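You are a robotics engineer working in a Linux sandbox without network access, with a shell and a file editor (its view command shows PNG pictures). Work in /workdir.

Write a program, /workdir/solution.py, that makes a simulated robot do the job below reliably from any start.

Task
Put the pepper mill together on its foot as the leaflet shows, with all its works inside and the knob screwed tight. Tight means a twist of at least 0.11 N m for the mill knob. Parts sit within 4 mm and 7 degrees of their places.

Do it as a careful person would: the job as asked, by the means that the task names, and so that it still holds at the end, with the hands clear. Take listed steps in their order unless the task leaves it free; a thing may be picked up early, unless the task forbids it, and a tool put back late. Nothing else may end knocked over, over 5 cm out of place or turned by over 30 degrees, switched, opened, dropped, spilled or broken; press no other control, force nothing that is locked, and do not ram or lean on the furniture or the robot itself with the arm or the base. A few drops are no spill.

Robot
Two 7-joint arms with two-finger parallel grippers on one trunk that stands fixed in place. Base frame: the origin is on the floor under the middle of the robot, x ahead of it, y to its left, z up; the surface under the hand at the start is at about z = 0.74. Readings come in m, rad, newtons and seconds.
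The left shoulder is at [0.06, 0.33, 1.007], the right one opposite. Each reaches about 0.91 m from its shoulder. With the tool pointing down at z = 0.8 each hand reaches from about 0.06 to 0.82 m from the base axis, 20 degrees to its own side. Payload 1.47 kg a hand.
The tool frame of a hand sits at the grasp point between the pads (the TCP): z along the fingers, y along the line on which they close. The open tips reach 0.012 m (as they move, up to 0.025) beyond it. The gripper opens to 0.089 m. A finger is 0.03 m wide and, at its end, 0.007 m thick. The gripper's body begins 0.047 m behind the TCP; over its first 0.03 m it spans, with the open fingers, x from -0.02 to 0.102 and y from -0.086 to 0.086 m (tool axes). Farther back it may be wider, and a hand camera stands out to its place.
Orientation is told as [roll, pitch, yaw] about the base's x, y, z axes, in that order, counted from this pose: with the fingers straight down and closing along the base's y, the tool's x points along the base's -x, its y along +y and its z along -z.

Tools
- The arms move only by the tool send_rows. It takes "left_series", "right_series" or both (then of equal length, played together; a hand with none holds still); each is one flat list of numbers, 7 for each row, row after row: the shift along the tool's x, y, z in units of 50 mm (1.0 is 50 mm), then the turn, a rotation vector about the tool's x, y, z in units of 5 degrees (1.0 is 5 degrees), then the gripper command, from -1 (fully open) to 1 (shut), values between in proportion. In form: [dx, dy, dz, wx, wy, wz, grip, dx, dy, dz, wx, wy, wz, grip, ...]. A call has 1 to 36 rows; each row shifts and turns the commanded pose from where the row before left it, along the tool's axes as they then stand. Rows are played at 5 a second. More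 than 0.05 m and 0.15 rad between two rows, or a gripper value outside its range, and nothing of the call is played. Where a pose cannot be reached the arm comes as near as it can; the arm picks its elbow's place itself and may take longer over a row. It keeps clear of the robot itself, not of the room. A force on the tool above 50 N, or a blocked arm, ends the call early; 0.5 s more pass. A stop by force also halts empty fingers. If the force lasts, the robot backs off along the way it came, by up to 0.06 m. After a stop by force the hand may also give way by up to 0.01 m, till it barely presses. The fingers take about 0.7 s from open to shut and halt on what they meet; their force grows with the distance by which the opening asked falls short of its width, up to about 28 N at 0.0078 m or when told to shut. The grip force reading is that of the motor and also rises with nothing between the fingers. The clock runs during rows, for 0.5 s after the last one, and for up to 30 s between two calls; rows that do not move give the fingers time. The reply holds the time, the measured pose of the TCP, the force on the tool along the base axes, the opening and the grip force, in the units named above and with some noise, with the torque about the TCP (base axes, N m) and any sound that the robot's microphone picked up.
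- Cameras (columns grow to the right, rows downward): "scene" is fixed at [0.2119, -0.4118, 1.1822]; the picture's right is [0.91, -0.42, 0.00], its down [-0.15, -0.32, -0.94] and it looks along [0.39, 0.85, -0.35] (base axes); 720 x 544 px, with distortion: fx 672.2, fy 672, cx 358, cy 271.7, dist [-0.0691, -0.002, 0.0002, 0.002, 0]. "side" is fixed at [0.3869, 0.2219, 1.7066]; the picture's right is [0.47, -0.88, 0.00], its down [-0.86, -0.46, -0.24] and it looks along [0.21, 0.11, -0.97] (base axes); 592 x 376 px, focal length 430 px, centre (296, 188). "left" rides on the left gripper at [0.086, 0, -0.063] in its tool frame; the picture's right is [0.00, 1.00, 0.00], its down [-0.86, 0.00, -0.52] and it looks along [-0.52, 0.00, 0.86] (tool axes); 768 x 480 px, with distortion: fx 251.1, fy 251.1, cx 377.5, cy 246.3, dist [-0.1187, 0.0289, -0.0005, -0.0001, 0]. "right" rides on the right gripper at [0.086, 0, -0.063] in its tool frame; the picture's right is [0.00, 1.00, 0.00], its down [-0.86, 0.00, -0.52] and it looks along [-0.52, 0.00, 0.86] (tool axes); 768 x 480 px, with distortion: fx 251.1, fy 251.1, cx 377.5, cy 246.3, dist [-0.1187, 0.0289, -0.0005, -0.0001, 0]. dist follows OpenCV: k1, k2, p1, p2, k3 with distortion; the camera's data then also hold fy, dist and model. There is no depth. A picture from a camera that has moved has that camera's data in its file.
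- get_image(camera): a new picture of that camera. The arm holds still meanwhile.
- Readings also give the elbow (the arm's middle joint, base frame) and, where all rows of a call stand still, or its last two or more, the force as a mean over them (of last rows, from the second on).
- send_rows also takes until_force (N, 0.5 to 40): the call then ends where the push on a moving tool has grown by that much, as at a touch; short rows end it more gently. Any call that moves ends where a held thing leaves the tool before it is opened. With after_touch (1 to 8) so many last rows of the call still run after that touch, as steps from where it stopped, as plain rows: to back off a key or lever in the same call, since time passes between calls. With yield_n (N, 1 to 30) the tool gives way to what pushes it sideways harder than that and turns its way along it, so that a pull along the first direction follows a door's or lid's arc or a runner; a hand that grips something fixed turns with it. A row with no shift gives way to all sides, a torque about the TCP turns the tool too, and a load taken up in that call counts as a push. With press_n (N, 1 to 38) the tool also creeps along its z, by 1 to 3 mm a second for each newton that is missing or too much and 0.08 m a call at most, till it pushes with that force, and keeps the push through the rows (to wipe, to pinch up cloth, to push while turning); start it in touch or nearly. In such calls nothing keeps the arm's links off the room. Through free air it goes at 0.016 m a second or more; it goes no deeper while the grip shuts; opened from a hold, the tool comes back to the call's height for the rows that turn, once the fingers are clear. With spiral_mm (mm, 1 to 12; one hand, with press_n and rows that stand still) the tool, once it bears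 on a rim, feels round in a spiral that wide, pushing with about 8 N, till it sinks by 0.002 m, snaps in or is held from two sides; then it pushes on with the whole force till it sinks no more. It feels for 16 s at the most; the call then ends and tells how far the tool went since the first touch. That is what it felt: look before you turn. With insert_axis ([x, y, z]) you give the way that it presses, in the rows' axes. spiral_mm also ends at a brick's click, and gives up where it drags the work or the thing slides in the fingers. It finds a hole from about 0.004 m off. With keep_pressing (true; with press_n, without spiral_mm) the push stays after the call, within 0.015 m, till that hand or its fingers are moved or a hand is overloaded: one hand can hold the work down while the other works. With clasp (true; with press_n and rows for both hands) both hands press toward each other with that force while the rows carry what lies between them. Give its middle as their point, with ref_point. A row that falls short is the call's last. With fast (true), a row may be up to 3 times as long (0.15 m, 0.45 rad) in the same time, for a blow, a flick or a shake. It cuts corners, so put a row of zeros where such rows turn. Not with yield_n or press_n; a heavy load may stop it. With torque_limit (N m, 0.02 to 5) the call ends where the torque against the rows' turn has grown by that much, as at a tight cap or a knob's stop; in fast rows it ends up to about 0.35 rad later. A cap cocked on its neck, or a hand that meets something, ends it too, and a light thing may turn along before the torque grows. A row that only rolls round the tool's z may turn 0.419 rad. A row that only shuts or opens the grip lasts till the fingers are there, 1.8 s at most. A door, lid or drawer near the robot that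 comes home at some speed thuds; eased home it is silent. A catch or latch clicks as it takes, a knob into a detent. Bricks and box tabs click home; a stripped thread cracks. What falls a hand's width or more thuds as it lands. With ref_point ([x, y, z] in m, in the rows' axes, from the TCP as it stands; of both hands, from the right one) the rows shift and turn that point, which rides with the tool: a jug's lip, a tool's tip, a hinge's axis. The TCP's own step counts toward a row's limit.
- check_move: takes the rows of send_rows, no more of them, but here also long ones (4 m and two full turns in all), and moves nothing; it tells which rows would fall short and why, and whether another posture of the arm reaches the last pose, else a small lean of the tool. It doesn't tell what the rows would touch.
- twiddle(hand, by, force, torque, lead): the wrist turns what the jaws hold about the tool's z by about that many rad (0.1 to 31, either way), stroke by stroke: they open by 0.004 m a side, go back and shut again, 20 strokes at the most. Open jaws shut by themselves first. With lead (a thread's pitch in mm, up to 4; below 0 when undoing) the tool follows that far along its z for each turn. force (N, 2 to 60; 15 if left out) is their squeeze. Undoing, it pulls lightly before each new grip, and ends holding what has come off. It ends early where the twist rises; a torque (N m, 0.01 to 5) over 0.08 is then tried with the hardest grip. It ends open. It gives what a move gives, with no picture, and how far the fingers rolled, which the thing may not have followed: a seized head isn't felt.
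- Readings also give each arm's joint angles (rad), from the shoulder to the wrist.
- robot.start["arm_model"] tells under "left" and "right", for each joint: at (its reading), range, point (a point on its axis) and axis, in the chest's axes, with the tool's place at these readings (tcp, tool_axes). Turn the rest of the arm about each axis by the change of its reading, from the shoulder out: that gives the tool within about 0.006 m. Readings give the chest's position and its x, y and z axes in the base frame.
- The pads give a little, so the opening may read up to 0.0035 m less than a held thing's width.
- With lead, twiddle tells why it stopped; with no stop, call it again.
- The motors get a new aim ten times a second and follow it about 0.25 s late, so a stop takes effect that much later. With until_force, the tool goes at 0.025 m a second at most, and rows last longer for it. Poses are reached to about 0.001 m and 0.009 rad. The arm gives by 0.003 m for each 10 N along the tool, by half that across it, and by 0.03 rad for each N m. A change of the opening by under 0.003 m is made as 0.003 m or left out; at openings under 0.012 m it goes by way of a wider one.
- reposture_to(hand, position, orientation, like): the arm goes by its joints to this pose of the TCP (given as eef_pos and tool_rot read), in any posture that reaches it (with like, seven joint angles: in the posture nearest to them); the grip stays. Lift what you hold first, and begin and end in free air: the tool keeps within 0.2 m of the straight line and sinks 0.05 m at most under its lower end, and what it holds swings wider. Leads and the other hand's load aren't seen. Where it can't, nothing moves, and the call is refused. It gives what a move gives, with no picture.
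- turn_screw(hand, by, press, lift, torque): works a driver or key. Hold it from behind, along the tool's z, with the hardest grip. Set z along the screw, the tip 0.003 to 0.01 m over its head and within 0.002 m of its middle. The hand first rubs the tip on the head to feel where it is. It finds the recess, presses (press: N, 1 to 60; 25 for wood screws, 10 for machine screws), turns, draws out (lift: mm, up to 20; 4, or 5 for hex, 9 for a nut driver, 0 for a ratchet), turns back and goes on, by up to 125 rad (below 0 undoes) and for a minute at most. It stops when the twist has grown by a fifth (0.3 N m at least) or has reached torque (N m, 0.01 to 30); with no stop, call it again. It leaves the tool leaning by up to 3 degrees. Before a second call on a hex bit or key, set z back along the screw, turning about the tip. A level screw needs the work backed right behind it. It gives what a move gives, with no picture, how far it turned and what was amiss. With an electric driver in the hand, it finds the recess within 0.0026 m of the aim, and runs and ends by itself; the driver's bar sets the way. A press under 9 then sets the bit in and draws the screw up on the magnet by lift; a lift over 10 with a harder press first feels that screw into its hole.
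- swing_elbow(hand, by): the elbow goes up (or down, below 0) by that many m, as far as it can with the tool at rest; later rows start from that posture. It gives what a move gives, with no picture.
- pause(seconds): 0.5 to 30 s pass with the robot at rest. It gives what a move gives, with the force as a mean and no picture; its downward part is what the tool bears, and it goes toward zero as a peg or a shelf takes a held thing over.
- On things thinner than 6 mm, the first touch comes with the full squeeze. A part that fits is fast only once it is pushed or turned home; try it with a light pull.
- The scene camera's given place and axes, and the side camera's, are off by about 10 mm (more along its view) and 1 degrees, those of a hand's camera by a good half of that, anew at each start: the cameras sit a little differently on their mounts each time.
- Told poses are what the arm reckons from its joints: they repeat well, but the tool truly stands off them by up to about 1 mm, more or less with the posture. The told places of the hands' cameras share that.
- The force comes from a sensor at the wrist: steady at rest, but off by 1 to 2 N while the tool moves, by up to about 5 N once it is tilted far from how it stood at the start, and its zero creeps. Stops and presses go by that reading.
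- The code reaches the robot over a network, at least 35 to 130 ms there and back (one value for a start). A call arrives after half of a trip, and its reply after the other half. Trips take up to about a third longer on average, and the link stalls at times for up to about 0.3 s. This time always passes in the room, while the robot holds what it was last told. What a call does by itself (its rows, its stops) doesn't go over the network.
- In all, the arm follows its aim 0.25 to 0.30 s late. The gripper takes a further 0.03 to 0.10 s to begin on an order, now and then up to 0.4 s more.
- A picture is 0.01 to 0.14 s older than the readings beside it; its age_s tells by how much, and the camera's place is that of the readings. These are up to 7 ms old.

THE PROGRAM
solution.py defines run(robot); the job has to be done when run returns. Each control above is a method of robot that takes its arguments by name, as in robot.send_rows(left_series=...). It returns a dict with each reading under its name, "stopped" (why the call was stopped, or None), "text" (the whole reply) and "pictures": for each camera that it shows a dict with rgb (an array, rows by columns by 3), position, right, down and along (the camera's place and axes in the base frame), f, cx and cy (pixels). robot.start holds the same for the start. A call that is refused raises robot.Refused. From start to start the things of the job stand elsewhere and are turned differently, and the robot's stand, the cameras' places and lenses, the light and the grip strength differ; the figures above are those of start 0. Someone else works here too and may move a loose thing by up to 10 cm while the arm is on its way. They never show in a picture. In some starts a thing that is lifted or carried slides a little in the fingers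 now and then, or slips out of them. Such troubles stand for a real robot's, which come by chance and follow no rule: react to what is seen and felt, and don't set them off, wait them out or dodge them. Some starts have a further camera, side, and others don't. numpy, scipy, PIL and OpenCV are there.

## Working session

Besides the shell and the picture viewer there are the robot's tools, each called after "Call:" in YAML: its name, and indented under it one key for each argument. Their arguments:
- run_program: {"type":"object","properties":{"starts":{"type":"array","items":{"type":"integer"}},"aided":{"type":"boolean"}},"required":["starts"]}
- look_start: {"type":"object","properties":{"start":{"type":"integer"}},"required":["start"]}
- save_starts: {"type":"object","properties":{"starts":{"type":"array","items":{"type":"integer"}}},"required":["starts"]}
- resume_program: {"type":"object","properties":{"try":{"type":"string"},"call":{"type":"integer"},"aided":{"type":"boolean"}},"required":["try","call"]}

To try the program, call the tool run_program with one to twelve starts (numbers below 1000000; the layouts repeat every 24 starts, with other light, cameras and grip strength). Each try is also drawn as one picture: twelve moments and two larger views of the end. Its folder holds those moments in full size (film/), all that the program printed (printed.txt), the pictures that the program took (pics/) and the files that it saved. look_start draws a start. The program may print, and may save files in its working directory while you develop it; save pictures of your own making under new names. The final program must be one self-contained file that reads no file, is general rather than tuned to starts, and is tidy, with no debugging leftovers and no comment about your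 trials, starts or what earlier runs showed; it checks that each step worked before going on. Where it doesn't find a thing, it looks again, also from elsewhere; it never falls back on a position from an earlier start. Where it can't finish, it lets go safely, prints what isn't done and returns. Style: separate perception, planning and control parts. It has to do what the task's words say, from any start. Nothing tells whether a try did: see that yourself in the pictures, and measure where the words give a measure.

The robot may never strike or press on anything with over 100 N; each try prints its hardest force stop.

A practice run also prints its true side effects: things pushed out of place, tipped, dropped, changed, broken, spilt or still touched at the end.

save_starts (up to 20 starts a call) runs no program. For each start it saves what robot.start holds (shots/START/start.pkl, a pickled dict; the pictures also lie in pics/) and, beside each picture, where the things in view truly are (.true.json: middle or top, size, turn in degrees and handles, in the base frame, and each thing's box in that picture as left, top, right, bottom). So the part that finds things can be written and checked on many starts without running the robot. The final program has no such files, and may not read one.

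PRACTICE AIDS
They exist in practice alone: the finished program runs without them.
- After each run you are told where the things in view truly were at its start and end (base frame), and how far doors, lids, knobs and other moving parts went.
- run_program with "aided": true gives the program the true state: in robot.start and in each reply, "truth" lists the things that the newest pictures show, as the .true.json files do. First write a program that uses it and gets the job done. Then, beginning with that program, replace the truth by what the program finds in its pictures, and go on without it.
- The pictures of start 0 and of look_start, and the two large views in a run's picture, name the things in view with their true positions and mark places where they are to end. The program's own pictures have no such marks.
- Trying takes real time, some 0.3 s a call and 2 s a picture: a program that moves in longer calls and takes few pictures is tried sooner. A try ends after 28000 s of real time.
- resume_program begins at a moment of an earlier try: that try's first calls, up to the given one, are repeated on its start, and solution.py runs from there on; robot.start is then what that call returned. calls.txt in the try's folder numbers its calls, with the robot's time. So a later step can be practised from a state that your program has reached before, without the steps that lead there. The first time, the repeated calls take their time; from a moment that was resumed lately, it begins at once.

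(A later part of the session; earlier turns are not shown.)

View /tmp/a.png

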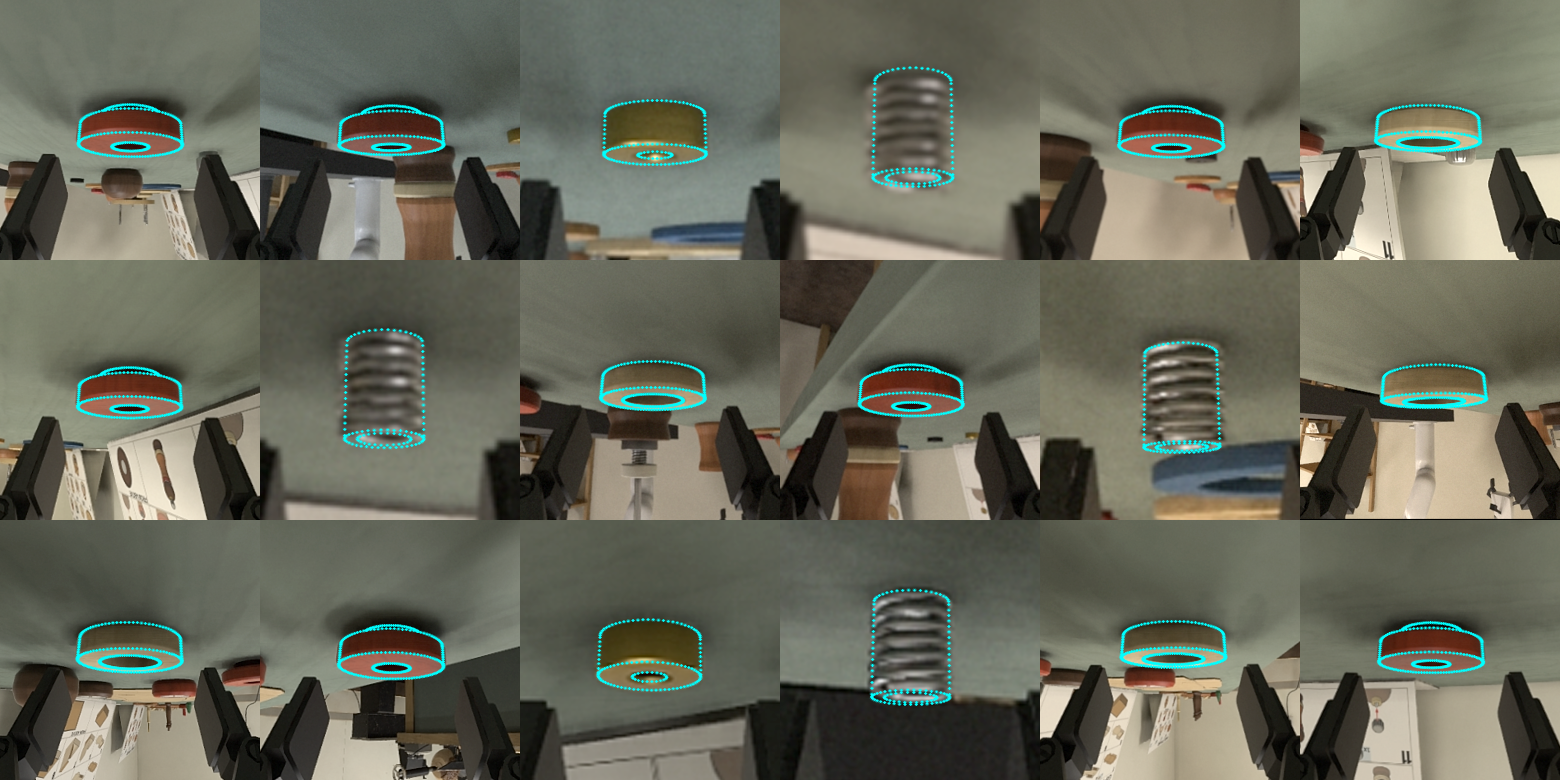

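```bash
cd /workdir && wc -l dev/src/* && cat dev/src/00_head* dev/src/05_parts* dev/src/10_perception*
```

```text
  201 dev/src/00_head.py
   64 dev/src/05_parts.py
  378 dev/src/10_perception.py
  107 dev/src/15_scene.py
  391 dev/src/20_planning.py
  120 dev/src/30_control.py
  352 dev/src/40_job.py
 1613 total
"""Puts a pepper mill together on its foot and screws the knob tight.

The left hand looks, fetches the parts and threads them on the shaft. The right hand holds the foot
while the knob is turned. Lengths are in metres and angles in radians, in the base frame.

A pose is (x, y, z, lean, yaw) of a TCP whose jaws close level. With a lean of 0 the fingers point
down; above 0 they point along the yaw with the camera underneath, below 0 against it with the
camera on top. The yaw is never wrapped, because the wrist cannot turn for ever.
"""
import itertools
from collections import Counter
from contextlib import suppress
from dataclasses import dataclass, replace
from functools import cached_property

import cv2
import numpy as np
from scipy import ndimage
from scipy.optimize import least_squares, linear_sum_assignment
from scipy.spatial.transform import Rotation

MM = 1e-3
DEG = np.pi / 180
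UP = np.array([0.0, 0.0, 1.0])
TOOL_DOWN = np.diag([-1.0, 1.0, -1.0])
WIDEST_GAP = 0.0888
FINGER_HALF_WIDTH = 0.015
CAMERA_PLACE = np.array([0.0862, 0.0, -0.0632])
BENCH_SPAN = ((0.35, 1.05), (-0.4, 0.9))
CELL = 6 * MM


class Trouble(Exception):
    """A step did not work out."""


# ======================================================================================
# Geometry
# ======================================================================================

def unit(vectors):
    return vectors / np.maximum(np.linalg.norm(vectors, axis=-1, keepdims=True), 1e-12)


def turn(rotation_vector):
    return Rotation.from_rotvec(rotation_vector).as_matrix()


def wrapped(angle):
    return (angle + np.pi) % (2 * np.pi) - np.pi


def heading(yaw):
    return np.stack([np.cos(yaw), np.sin(yaw), np.zeros_like(yaw)], -1)


def tool_axes(poses):
    """The tool's x, y and z as the columns of a matrix, for one pose or many."""
    lean, ahead = poses[..., 3:4], heading(poses[..., 4])
    return np.stack([-np.cos(lean) * ahead - np.sin(lean) * UP, heading(poses[..., 4] + np.pi / 2),
                     np.sin(lean) * ahead - np.cos(lean) * UP], -1)


def pose_placing(tool_point, point, lean, yaw):
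    """The pose that brings a point of the tool to a point of the room."""
    pose = np.array([0.0, 0.0, 0.0, lean, yaw])
    pose[:3] = point - tool_axes(pose) @ tool_point
    return pose


def shifted(pose, shift=(0.0, 0.0, 0.0), up=0.0, back=0.0):
    """A pose moved without turning; back is level and towards the camera's side of the hand."""
    return pose + np.r_[np.asarray(shift) + up * UP - back * heading(pose[4]), 0.0, 0.0]


def fingertip(gap):
    """How far the fingers reach beyond the TCP at an opening; they swing on a parallel linkage."""
    return np.sqrt(0.055 ** 2 - (gap / 2 - 0.0089) ** 2) - 0.030


class Lathe:
    """A turned shape: closed (radius, height) profiles, each listed counter-clockwise.

    Corners that are sharper than the crease angle show as lines on it.
    """

    def __init__(self, *profiles, crease=60 * DEG):
        self.crease, self.profiles = crease, [np.asarray(profile, float) for profile in profiles]
        self.start = np.vstack(self.profiles)
        self.end = np.vstack([np.roll(profile, -1, 0) for profile in self.profiles])
        before = np.vstack([np.roll(profile, 1, 0) for profile in self.profiles])
        self.normal = unit((self.end - self.start)[:, ::-1] * [1, -1])
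        self.normal_before = unit((self.start - before)[:, ::-1] * [1, -1])
        self.radius, self.height = self.start.max(0)

    @cached_property
    def surface(self):
        """Points spread evenly over the surface, and their normals."""
        index = np.arange(600)
        area = np.linalg.norm(self.end - self.start, axis=1) * (self.start + self.end)[:, 0]
        segment = np.searchsorted(np.cumsum(area) / area.sum(), (index + 0.5) / len(index))
        share, outward = (0.15 + 0.7 * (index * 0.7549 % 1))[:, None], heading(index * 2.39996)
        place = self.start[segment] * (1 - share) + self.end[segment] * share
        return [pair[:, :1] * outward + pair[:, 1:] * UP for pair in (place, self.normal[segment])]

    def contour(self, eye, spacing):
        """Points and tangents of the outlines and creases that face an eye, in the shape's frame."""
        far, bearing = np.hypot(*eye[:2]), np.arctan2(eye[1], eye[0])
        points, tangents = [np.zeros((0, 3))], [np.zeros((0, 3))]
        for start, end, normal, before in zip(self.start, self.end, self.normal, self.normal_before):
            if start[0] > 0:
                count = int(np.clip(2 * np.pi * start[0] / spacing, 16, 96))
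                angles = (np.arange(count) + 0.5) * 2 * np.pi / count
                sight = np.stack([far * np.cos(angles) - start[0], np.full(count, eye[2] - start[1])], 1)
                front, front_before = sight @ normal > 0, sight @ before > 0
                angles = angles[(front != front_before) | (front & (normal @ before < np.cos(self.crease)))] + bearing
                points.append(start[0] * heading(angles) + start[1] * UP)
                tangents.append(heading(angles + np.pi / 2))
            grazing = normal @ start - normal[1] * eye[2]
            if start[0] + end[0] > 0 and abs(grazing) < abs(normal[0]) * far:
                count = max(1, round(np.linalg.norm(end - start) / spacing))
                line = start + (end - start) * ((np.arange(count) + 0.5) / count)[:, None]
                for angle in bearing + np.array([-1, 1]) * np.arccos(grazing / (normal[0] * far)):
                    plane = np.array([heading(angle), UP])
                    points.append(line @ plane)
                    tangents.append(np.tile(unit(end - start) @ plane, (count, 1)))
        return np.vstack(points), np.vstack(tangents)

    def hits(self, points, ways, skip):
        """How far each ray goes, beyond skip, until it meets the shape; inf for a miss."""
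        (outward, upward), level = self.normal.T, (self.normal * self.start).sum(1)
        (x, y, z), (dx, dy, dz) = points.T[:, :, None], ways.T[:, :, None]
        rest, fall, span = level - upward * z, -upward * dz, self.end - self.start
        a = outward ** 2 * (dx * dx + dy * dy) - fall ** 2
        b = outward ** 2 * (x * dx + y * dy) - rest * fall
        c = outward ** 2 * (x * x + y * y) - rest ** 2
        nearest = np.full(a.shape, np.inf)
        with np.errstate(all='ignore'):
            root = np.where(outward == 0, 0, np.sqrt(b * b - a * c))
            for length in ((-b - root) / a, (-b + root) / a):
                radius = np.hypot(x + length * dx, y + length * dy) - self.start[:, 0]
                height = z + length * dz - self.start[:, 1]
                share = (radius * span[:, 0] + height * span[:, 1]) / (span ** 2).sum(1)
                met = (np.abs(share - 0.5) <= 0.5) & (np.abs(radius * outward + height * upward) < 1e-6)
                nearest = np.where(met & (length > skip) & (length < nearest), length, nearest)
        return nearest.min(1)


class Body:
    """A turned shape somewhere in the room, given by its middle and the direction of its axis."""

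    def __init__(self, shape, middle, axis=UP):
        self.shape, self.middle, self.axis = shape, np.array(middle, float), unit(np.array(axis, float))
        self.base = self.middle - self.axis * shape.height / 2
        across = unit(np.cross(np.eye(3)[np.argmin(np.abs(self.axis))], self.axis))
        self.axes = np.stack([across, np.cross(self.axis, across), self.axis], 1)

    @property
    def tilt(self):
        return np.arccos(np.clip(self.axis[2], -1, 1))

    @property
    def upright(self):
        return self.tilt < 15 * DEG

    @property
    def lying(self):
        return bool(15 * DEG <= self.tilt < 165 * DEG)

    @property
    def lowest(self):
        return self.base[2] + (self.shape.start @ [-np.sin(self.tilt), self.axis[2]]).min()

    @property
    def spread(self):
        """How far it reaches out from its middle, seen from above."""
        return np.hypot(self.shape.radius, self.lying * self.shape.height / 2)

    def shifted(self, shift):
        return Body(self.shape, self.middle + shift, self.axis)

    def moved(self, twist):
        """Shifted by the first three numbers and turned about its middle by the last three."""
        return Body(self.shape, self.middle + twist[:3], turn(twist[3:]) @ self.axis)

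    def carried(self, tcp, tool):
        """In the room, for a body given in the tool's frame."""
        return Body(self.shape, tcp + tool @ self.middle, tool @ self.axis)

    def in_tool(self, tcp, tool):
        return Body(self.shape, (self.middle - tcp) @ tool, self.axis @ tool)

    def hides(self, points, eye):
        sight = eye - points
        length, ways = np.linalg.norm(sight, axis=1), unit(sight)
        hidden = (np.linalg.norm(np.cross(self.middle - points, ways), axis=1)
                  < np.hypot(self.shape.radius, self.shape.height / 2))
        hidden[hidden] = self.shape.hits((points[hidden] - self.base) @ self.axes, ways[hidden] @ self.axes,
                                         skip=1.5 * MM) < length[hidden]
        return hidden


# ======================================================================================
# The mill's parts
# ======================================================================================

@dataclass(frozen=True, eq=False)
class Part:
    name: str
    shape: Lathe
    colour: tuple  # logarithm of its red, green and blue over the bench's
    seat: float  # height of its underside over the bench in the finished mill
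    grip_height: float  # where the fingers end, over its underside
    grip_width: float
    leans: tuple  # of the hand, such that it keeps clear of the shaft down to the seat
    reversible: bool = False
    slack: float = 5.2 * MM  # measured lower than this over its seat, it is past every ledge that it can catch on


def profile(*corners, **options):
    return Lathe(np.array(corners) * MM, **options)


def ring(bore, outside, height):
    return profile((bore, 0), (outside, 0), (outside, height), (bore, height))


SLANT = 38 * DEG
FOOT = Part('foot', profile((0, 0), (27.2, 0), (28.8, 3), (29, 9), (25, 17), (26.5, 23), (27.2, 30), (17, 30), (17, 20),
                            (10, 20), (7, 34), (2.7, 34), (2.7, 175), (0, 175)),
            (-0.42, -0.65, -0.70), 0, 135 * MM, 5.5 * MM, (SLANT,))
STACK = (
    Part('ring burr', ring(11.7, 15.7, 18), (-0.50, -0.52, -0.48), 20 * MM, 11 * MM, 31.8 * MM, (SLANT,), True),
    Part('spring', ring(4.2, 6.2, 16), (-0.06, -0.11, -0.04), 34 * MM, 6 * MM, 13.7 * MM, (SLANT,), True),
    Part('shaft guide', ring(3.3, 15.3, 9), (0.58, 0.50, 0.54), 50 * MM, 1.5 * MM, 30.7 * MM, (SLANT,), True),
    Part('maple band', ring(16.5, 28.1, 12), (0.45, 0.29, 0.16), 30 * MM, 2 * MM, 56.2 * MM, (SLANT,), True),
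    Part('barrel', profile((16.3, 0), (26.9, 0), (27.5, 4), (25.4, 10.6), (21.7, 22.6), (20.2, 36), (20.6, 50),
                           (23.5, 63.6), (23.9, 70), (16.3, 70)),
         (-0.14, -0.55, -0.78), 42 * MM, 45 * MM, 47.4 * MM, (SLANT,)),
    Part('collar', profile((9, 0), (15.3, 0), (15.3, 6), (25.1, 6), (25.1, 16), (9, 16)),
         (0.19, -0.56, -0.68), 106 * MM, 7.5 * MM, 50.3 * MM, (SLANT,), slack=3.8 * MM),
    Part('drive disc', ring(4.3, 13.8, 8), (-0.74, -0.79, -0.69), 122 * MM, 1.5 * MM, 28.1 * MM, (0, SLANT), True),
    Part('head', profile((15, 0), (21.5, 0), (27, 8), (28.2, 18), (25.8, 27.5), (21.4, 33.2), (12, 38), (3.5, 38),
                         (3.5, 9), (15, 9)),
         (-0.28, -0.57, -0.68), 122 * MM, 6 * MM, 56.2 * MM, (0, SLANT)),
    Part('brass spacer', ring(3.3, 9.8, 8), (0.22, 0.02, -0.45), 160 * MM, 1.5 * MM, 20 * MM, (0, SLANT), True),
)
KNOB = Part('knob', profile((4.5, 0), (8.2, 0), (8.2, 5), (10.9, 5), (10.9, 15.5), (7.9, 19.1), (0, 19.5), (0, 10),
                            (3.2, 10), (3.2, 1.5), crease=45 * DEG),
            (0.04, 0.01, 0.04), 168 * MM, 4 * MM, 21.8 * MM, (0,), slack=10 * MM)
PARTS = (FOOT, *STACK, KNOB)
SHAFT_TOP = FOOT.shape.height
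THREAD_PITCH = 1 * MM
AIMED_TWIST = 0.15  # N m, safely over the 0.11 that count as tight


def mill_shape(parts):
    """The foot with these parts on their seats."""
    return Lathe(*(part.shape.profiles[0] + [0, part.seat] for part in (FOOT, *parts)))



def on_mill(shape, foot_base, height=0.0):
    """An upright body on the mill's axis, with its underside at a height over the foot's."""
    return Body(shape, foot_base + (height + shape.height / 2) * UP)

# ======================================================================================
# Perception
# ======================================================================================

LEAST_LIKENESS, FAIR_LIKENESS, CLEAR_LIKENESS = 0.2, 0.3, 0.45


def sample(image, pixels):
    """An image's values at (column, row) places; zero outside of it."""
    flat = np.reshape(pixels, (-1, 2)).astype(np.float32)
    grid = np.vstack([flat, np.zeros((1024 - len(flat) % 1024, 2), np.float32)]).reshape(-1, 1024, 2)
    values = cv2.remap(image, grid, None, cv2.INTER_LINEAR).reshape(-1, *image.shape[2:])
    return values[:len(flat)].reshape(np.shape(pixels)[:-1] + image.shape[2:])


def chroma(tones):
    return tones - tones.mean(-1, keepdims=True)


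class Setting:
    """What all pictures share: how the camera truly sits on its mount, and the bench's height and tint."""

    def __init__(self):
        self.mount, self.bench, self.tint, self.known = np.zeros(6), 0.74, None, False


class View:
    """A picture from the hand's camera, with the place of the hand that took it."""

    def __init__(self, picture, setting, tcp, tool, gap):
        self.rgb, self.setting, self.tcp, self.tool, self.gap = picture['rgb'], setting, tcp, tool, gap
        self.told_eye = np.array(picture['position'], float)
        self.told_axes = Rotation.from_matrix(np.array([picture[k] for k in ('right', 'down', 'along')]).T).as_matrix()
        self.lens = np.array([[picture['f'], 0, picture['cx']],
                              [0, picture.get('fy', picture['f']), picture['cy']], [0, 0, 1]])
        self.distortion = np.array(picture.get('dist', np.zeros(5)), float)
        self.remount(setting.mount)

    def remount(self, mount):
        self.eye = self.told_eye + self.told_axes @ mount[:3]
        self.axes = self.told_axes @ turn(mount[3:])
        self.__dict__.pop('clear', None)

    def project(self, points):
        local = (points - self.eye) @ self.axes
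        x, y = np.moveaxis(local[..., :2] / np.maximum(local[..., 2:], 1e-6), -1, 0)
        k1, k2, p1, p2, k3 = self.distortion
        square = np.minimum(x * x + y * y, 4.0)
        gain = 1 + square * (k1 + square * (k2 + square * k3))
        bent = np.stack([x * gain + 2 * p1 * x * y + p2 * (square + 2 * x * x),
< truncated lines 326-364 >
...t32), (0, 0), 0.7) + 12)

    @cached_property
    def gradients(self):
        across, down = (cv2.Sobel(self.tone, cv2.CV_32F, *order, scale=1 / 8) for order in ((1, 0), (0, 1)))
        return np.dstack([(across * across).mean(2), (across * down).mean(2), (down * down).mean(2)])

    @cached_property
    def bare(self):
        """1 where the picture shows bare bench: its tint, and no edge."""
        tinted = np.linalg.norm(chroma(cv2.GaussianBlur(self.tone, (0, 0), 0.8)) - self.setting.tint, axis=2) < 0.035
        smooth = cv2.GaussianBlur(self.gradients[..., 0] + self.gradients[..., 2], (0, 0), 0.8) < 0.04 ** 2
        return (tinted & smooth).astype(np.float32)

    @cached_property
    def bench_tone(self):
        bare = self.tone[::4, ::4][self.bare[::4, ::4] > 0]
        return self.setting.tint + np.median(bare if len(bare) else self.tone)

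    def edge(self, pixels, normals):
        """Strength of the edges at pixels, as far as they run across the given normals."""
        xx, xy, yy = np.moveaxis(sample(self.gradients, pixels), -1, 0)
        x, y = np.moveaxis(normals, -1, 0)
        return np.sqrt(np.maximum((x * x - y * y) * (xx - yy) + 4 * x * y * xy, 0))


def outline(view, body, others=()):
    """The visible edges of a body: their points, their pixels and their normals in the picture."""
    spacing = 2 * np.linalg.norm(body.middle - view.eye) / view.lens[0, 0]
    points, tangents = body.shape.contour((view.eye - body.base) @ body.axes, spacing)
    points, tangents = points @ body.axes.T + body.base, tangents @ body.axes.T
    seen = view.shows(points, (body, *others))
    points, tangents = points[seen], tangents[seen]
    pixels = view.project(points)
    return points, pixels, unit((view.project(points + 1e-4 * tangents) - pixels)[:, ::-1] * [1, -1])


def pixel_shifts(view, body, points, moves):
    """How far each of a body's points goes in the picture with each of the moves."""
    flow = moves[:, None, :3] + np.cross(moves[:, None, 3:], points - body.middle)
    return (view.project(points + 0.01 * flow) - view.project(points)) / 0.01


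def nearest_edges(view, pixels, normals, width):
    """The distance along each normal to the picture's edge, and how distinct that edge is."""
    steps = np.arange(-3, 3.01, 0.25)
    strength = view.edge(pixels[:, None] + normals[:, None] * steps[:, None], normals[:, None])
    strength = ndimage.gaussian_filter1d(strength, 1.2, axis=1, mode='nearest')
    inner = strength[:, 1:-1]
    peak = (inner > strength[:, :-2]) & (inner >= strength[:, 2:])
    best, rows = (inner * peak * np.exp(-0.5 * (steps[1:-1] / width) ** 2)).argmax(1), np.arange(len(pixels))
    low, top, high = (strength[rows, best + k] for k in range(3))
    vertex = np.clip((low - high) / np.minimum(2 * (low - 2 * top + high), -1e-9), -0.5, 0.5)
    return steps[best + 1] + 0.25 * vertex, peak[rows, best] * top ** 2 / (top ** 2 + 0.025 ** 2)


def align(views, body, moves, others=()):
    """Moves a body by up to each of the twists until its outline lies on the pictures' edges.

    Returns the body and the share of its outline that the pictures bear out.
    """
    moves = np.array(moves, float)
    traces = [(view, *outline(view, body, others)) for view in views]
    traces = [(view, pixels, normals, pixel_shifts(view, body, points, moves))
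              for view, points, pixels, normals in traces if len(points) >= 12]
    if not traces:
        return body, 0.0
    travel = np.max([np.linalg.norm(shifts, axis=2).mean(1) for *_, shifts in traces], 0)
    travel *= min(1, (3000 / np.prod(2 * travel + 2)) ** (1 / len(moves)))
    grid = np.array(list(itertools.product(*[np.linspace(-1, 1, 2 * int(count) + 3) for count in travel])))
    score = np.zeros(len(grid))
    for view, pixels, normals, shifts in traces:
        some = np.linspace(0, len(pixels) - 1, min(len(pixels), 150)).astype(int)
        strength = view.edge(pixels[some] + np.tensordot(grid, shifts[:, some], 1), normals[some])
        score += (strength / (strength + 0.05)).sum(1)
    total = grid[np.argmax(score)]
    body = body.moved(total @ moves)
    for width in (1.5, 1.0, 0.8):
        terms = []
        for view, *_ in traces:
            points, pixels, normals = outline(view, body, others)
            terms.append(np.vstack([*nearest_edges(view, pixels, normals, width),
                                    (pixel_shifts(view, body, points, moves) * normals).sum(2)]))
        terms, step = np.hstack(terms), np.zeros(len(moves))
        gaps, weights, slopes = terms[0], terms[1], terms[2:]
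        for _ in range(4):
            trust = weights * np.exp(-0.5 * ((gaps - step @ slopes) / width) ** 2)
            doubt = 1 + 0.3 * trust.sum() / len(traces)
            step = np.linalg.solve(slopes * trust @ slopes.T + doubt * np.eye(len(moves)),
                                   slopes * trust @ gaps - doubt * total)
        total, body = total + step, body.moved(step @ moves)
    return body, float(trust.sum() / max(len(trust), 12))


def slides(reach, *directions):
    return [np.r_[reach * np.asarray(direction), 0, 0, 0] for direction in directions or np.eye(3)[:2]]


def swings(angle, *axes):
    return [np.r_[0, 0, 0, angle * axis] for axis in axes]


def skin(view, body, others=()):
    """The pixels of the body's visible surface, and how much of the picture each stands for."""
    points, normals = body.shape.surface
    points = points @ body.axes.T + body.base
    facing = (normals @ body.axes.T * unit(view.eye - points)).sum(1)
    seen = facing > 0.1
    seen[seen] = view.shows(points[seen], (body, *others))
    return view.project(points[seen]), facing[seen]


def colour_of(views, body, others=()):
    """A body's mean tone, counted from the bench's, and the share of it that isn't bare bench."""
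    total, weight = np.zeros(4), 1e-9
    for view in views:
        pixels, weights = skin(view, body, others)
        total += weights @ np.c_[sample(view.tone, pixels) - view.bench_tone, 1 - sample(view.bare, pixels)]
        weight += weights.sum()
    return total[:3] / weight, total[3] / weight


def bench_grid(cell):
    """The middles of level cells over all of the bench that the arms reach."""
    x, y = np.meshgrid(*(np.arange(low, high, cell) for low, high in BENCH_SPAN), indexing='ij')
    return np.stack([x, y, 0 * x], -1)


def bench_tint(views):
    points = bench_grid(0.01).reshape(-1, 3) + views[0].setting.bench * UP
    below = [points[np.linalg.norm(points - view.eye, axis=1) < 0.4] for view in views]
    tones = [sample(view.tone, view.project(near[view.shows(near)])) for view, near in zip(views, below)]
    return np.median(chroma(np.vstack(tones)), 0)


def heaps(views):
    """Where something stands on the bench: the middle and radius of each round patch that no view shows bare."""
    cell = 1.5 * MM
    points = bench_grid(cell) + (views[0].setting.bench + 5 * MM) * UP
    seen, bare = np.zeros((2, *points.shape[:2]))
    for view in views:
        pixels = view.project(points)
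        clear = sample(view.clear, pixels) * (np.linalg.norm(points - view.eye, axis=2) < 0.5)
        seen, bare = seen + clear, bare + clear * sample(view.bare, pixels)
    open_bench = bare > np.maximum(0.25 * seen, 0.5)
    labels, _ = ndimage.label(open_bench)
    open_bench &= np.bincount(labels.ravel())[labels] * cell ** 2 > 0.04 ** 2
    depth = ndimage.gaussian_filter(ndimage.distance_transform_edt(~open_bench) * cell, 1)
    peaks = (depth == ndimage.maximum_filter(depth, 13)) & (depth > 3 * MM) & (depth < 0.04) & (seen > 0.5)
    found = []
    for point, radius in sorted(zip(points[peaks], depth[peaks]), key=lambda heap: -heap[1]):
        if all(np.linalg.norm(point - other) > other_radius for other, other_radius in found):
            found.append((point, radius))
    return found


def colour_misfit(part, colour):
    """0 for a colour that is just the part's, 1 for one that is as far off as light can make it."""
    if part.colour is None:
        return 0.0
    offset = colour - part.colour
    spread = 0.05 + 0.15 * np.linalg.norm(chroma(np.array(part.colour)))
    return (offset.mean() / 0.45) ** 2 + (np.linalg.norm(chroma(offset)) / spread) ** 2


def judged(views, part, body, moves, others=()):
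    """A body aligned with the pictures, and how much it then looks like the part, at best 1."""
    body, support = align(views, body, moves, others)
    colour, filled = colour_of(views, body, others)
    return body, support * filled - 0.2 * colour_misfit(part, colour)


def resting(shape, point, bench, axis=UP):
    """A body that rests on the bench, over or under a point."""
    body = Body(shape, point, axis)
    return body.shifted((bench - body.lowest) * UP)


def nearest_views(views, point):
    showing = [view for view in views if view.shows(point[None])[0] and np.linalg.norm(view.eye - point) < 0.5]
    return sorted(showing, key=lambda view: np.linalg.norm(view.eye - point))[:4]


def find_standing(views, parts, places):
    """For each part that stands on one of the heaps: its body and its likeness. No two get the same heap."""
    likeness, bodies = np.zeros((len(places), len(parts))), {}
    for row, (point, radius) in enumerate(places):
        near = nearest_views(views, point)
        for column, part in enumerate(parts):
            body = resting(part.shape, point, views[0].setting.bench)
            sized = abs(radius - part.shape.radius - 1.5 * MM) < 4.5 * MM
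            if near and sized and colour_misfit(part, colour_of(near, body)[0]) < 3:
                bodies[row, column], likeness[row, column] = judged(
                    near, part, body, slides(3 * MM + part.shape.height / 12))
    pairs = zip(*linear_sum_assignment(np.maximum(likeness, 0), maximize=True))
    return {parts[column]: (bodies[row, column], likeness[row, column])
            for row, column in pairs if likeness[row, column] > LEAST_LIKENESS}


def find_fallen(views, part, point, others):
    """Bodies near a point, upside down or on their sides, each with its likeness to the part."""
    near, bench, shape = nearest_views(views, point), views[0].setting.bench, part.shape
    reach = 4 * MM + 0.2 * max(shape.radius, shape.height)
    axes = [*heading(np.arange(0, 180 if part.reversible else 360, 15) * DEG), *[-UP] * (not part.reversible)]
    guesses = [resting(shape, point, bench, axis) for axis in axes]
    if not near or colour_misfit(part, colour_of(near, guesses[0], others)[0]) > 4:
        return []
    rough = [judged(near, part, guess, slides(reach), others) for guess in guesses]
    found = []
    for body, likeness in sorted(rough, key=lambda pair: -pair[1])[:5]:
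        for angle in (20 * DEG, 8 * DEG) * body.lying:
            moves = slides(2 * MM) + swings(8 * DEG, UP) + swings(angle, unit(np.cross(UP, body.axis)))
            body, likeness = judged(near, part, body, moves, others)
            body = resting(shape, body.middle, bench, body.axis)
        found.append((body, likeness))
    return found


def find_on_shaft(views, part, mill):
    """A part's body on the mill's shaft, on its seat or anywhere over it, and its likeness.

    Its colour counts for little there, because it mirrors the parts next to it.
    """
    found = []
    for height in np.arange(part.seat, min(part.seat + 0.032, SHAFT_TOP + 2 * MM), 3 * MM):
        body, support = align(views, on_mill(part.shape, mill.base, height), slides(1.5 * MM, *np.eye(3)), [mill])
        found.append((body, support - 0.15 - 0.02 * colour_misfit(part, colour_of(views, body, [mill])[0])))
    return max(found, key=lambda pair: pair[1])


def calibrate(views, setting):
    """Finds the bench's tint and height and the camera's true mount from the parts in several views."""
    setting.tint = bench_tint(views)
    parts = [part for part in PARTS if part not in (FOOT, KNOB)]
    seen = [(view, part, body) for view in views
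            for part, (body, _) in find_standing([view], parts, heaps([view])).items()]
    parts = [part for part in parts if sum(part is other for _, other, _ in seen) >= 2]
    seen = [(view, parts.index(part), body.middle) for view, part, body in seen if part in parts]
    if len(seen) < 12:
        return
    places = [np.median([middle[:2] for _, other, middle in seen if other == index], 0) for index in range(len(parts))]
    sightings = [(view, index, view.project(middle)) for view, index, middle in seen]
    guess, bench = np.r_[setting.mount, setting.bench, np.ravel(places)], setting.bench

    def middle_of(index, values):
        return np.r_[values[7 + 2 * index:9 + 2 * index], values[6] + parts[index].shape.height / 2]

    def errors(values):
        for view in views:
            view.remount(values[:6])
        misses = [view.project(middle_of(index, values)) - pixel for view, index, pixel in sightings]
        return np.r_[np.ravel(misses), (values[6] - bench) / 0.003, values[:6] / 0.05]

    for scale in (3.0, 0.8, 0.4):
        guess = least_squares(errors, guess, loss='cauchy', f_scale=scale, x_scale=MM).x
        miss = np.median(np.abs(errors(guess)))
        if scale == 3.0:
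            continue
        setting.mount, setting.bench, sightings = guess[:6], guess[6], []
        for view, (index, part) in itertools.product(views, enumerate(parts)):
            body = Body(part.shape, middle_of(index, guess))
            if nearest_views([view], body.middle):
                body, likeness = judged([view], part, body, slides(2 * MM))
                if likeness > 0.4:
                    sightings.append((view, index, view.project(body.middle)))
    setting.known = miss < 0.6


def bench_relief(views, bodies):
    """Which cells are bench, and how high things other than the given bodies may stand on each."""
    points = bench_grid(CELL) + (views[0].setting.bench + CELL / 2) * UP
    levels = np.arange(0, 0.33, CELL)
    free = np.zeros((len(levels), *points.shape[:2]), bool)
    for view in views:
        lit = np.abs(view.tone.mean(2) - view.bench_tone.mean()) < 0.6
        labels, _ = ndimage.label(ndimage.binary_opening((view.bare * view.clear > 0) & lit, iterations=2))
        wide = (labels > 0) & (np.bincount(labels.ravel())[labels] > 3000)
        wide = ndimage.binary_dilation(wide, iterations=2).astype(np.float32)
        for layer, level in zip(free, levels):
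            layer |= sample(wide, view.project(points + level * UP)) > 0.5
    heights = np.cumprod(~free, 0).sum(0) * CELL
    labels, _ = ndimage.label(free[0])
    cells = np.argwhere(labels == np.argmax(np.bincount(labels[labels > 0])))
    top = cv2.fillConvexPoly(np.zeros(heights.shape, np.uint8), cv2.convexHull(cells[:, ::-1].astype(np.int32)), 1) > 0
    heights[points[..., 0] < np.median(points[top.argmax(0), 0, 0][top.any(0)]) + 0.025] = 0
    for body in bodies:
        heights[np.linalg.norm((points - body.middle)[..., :2], axis=2) < body.spread + 14 * MM] = 0
    return top, ndimage.grey_opening(heights, 2)
```

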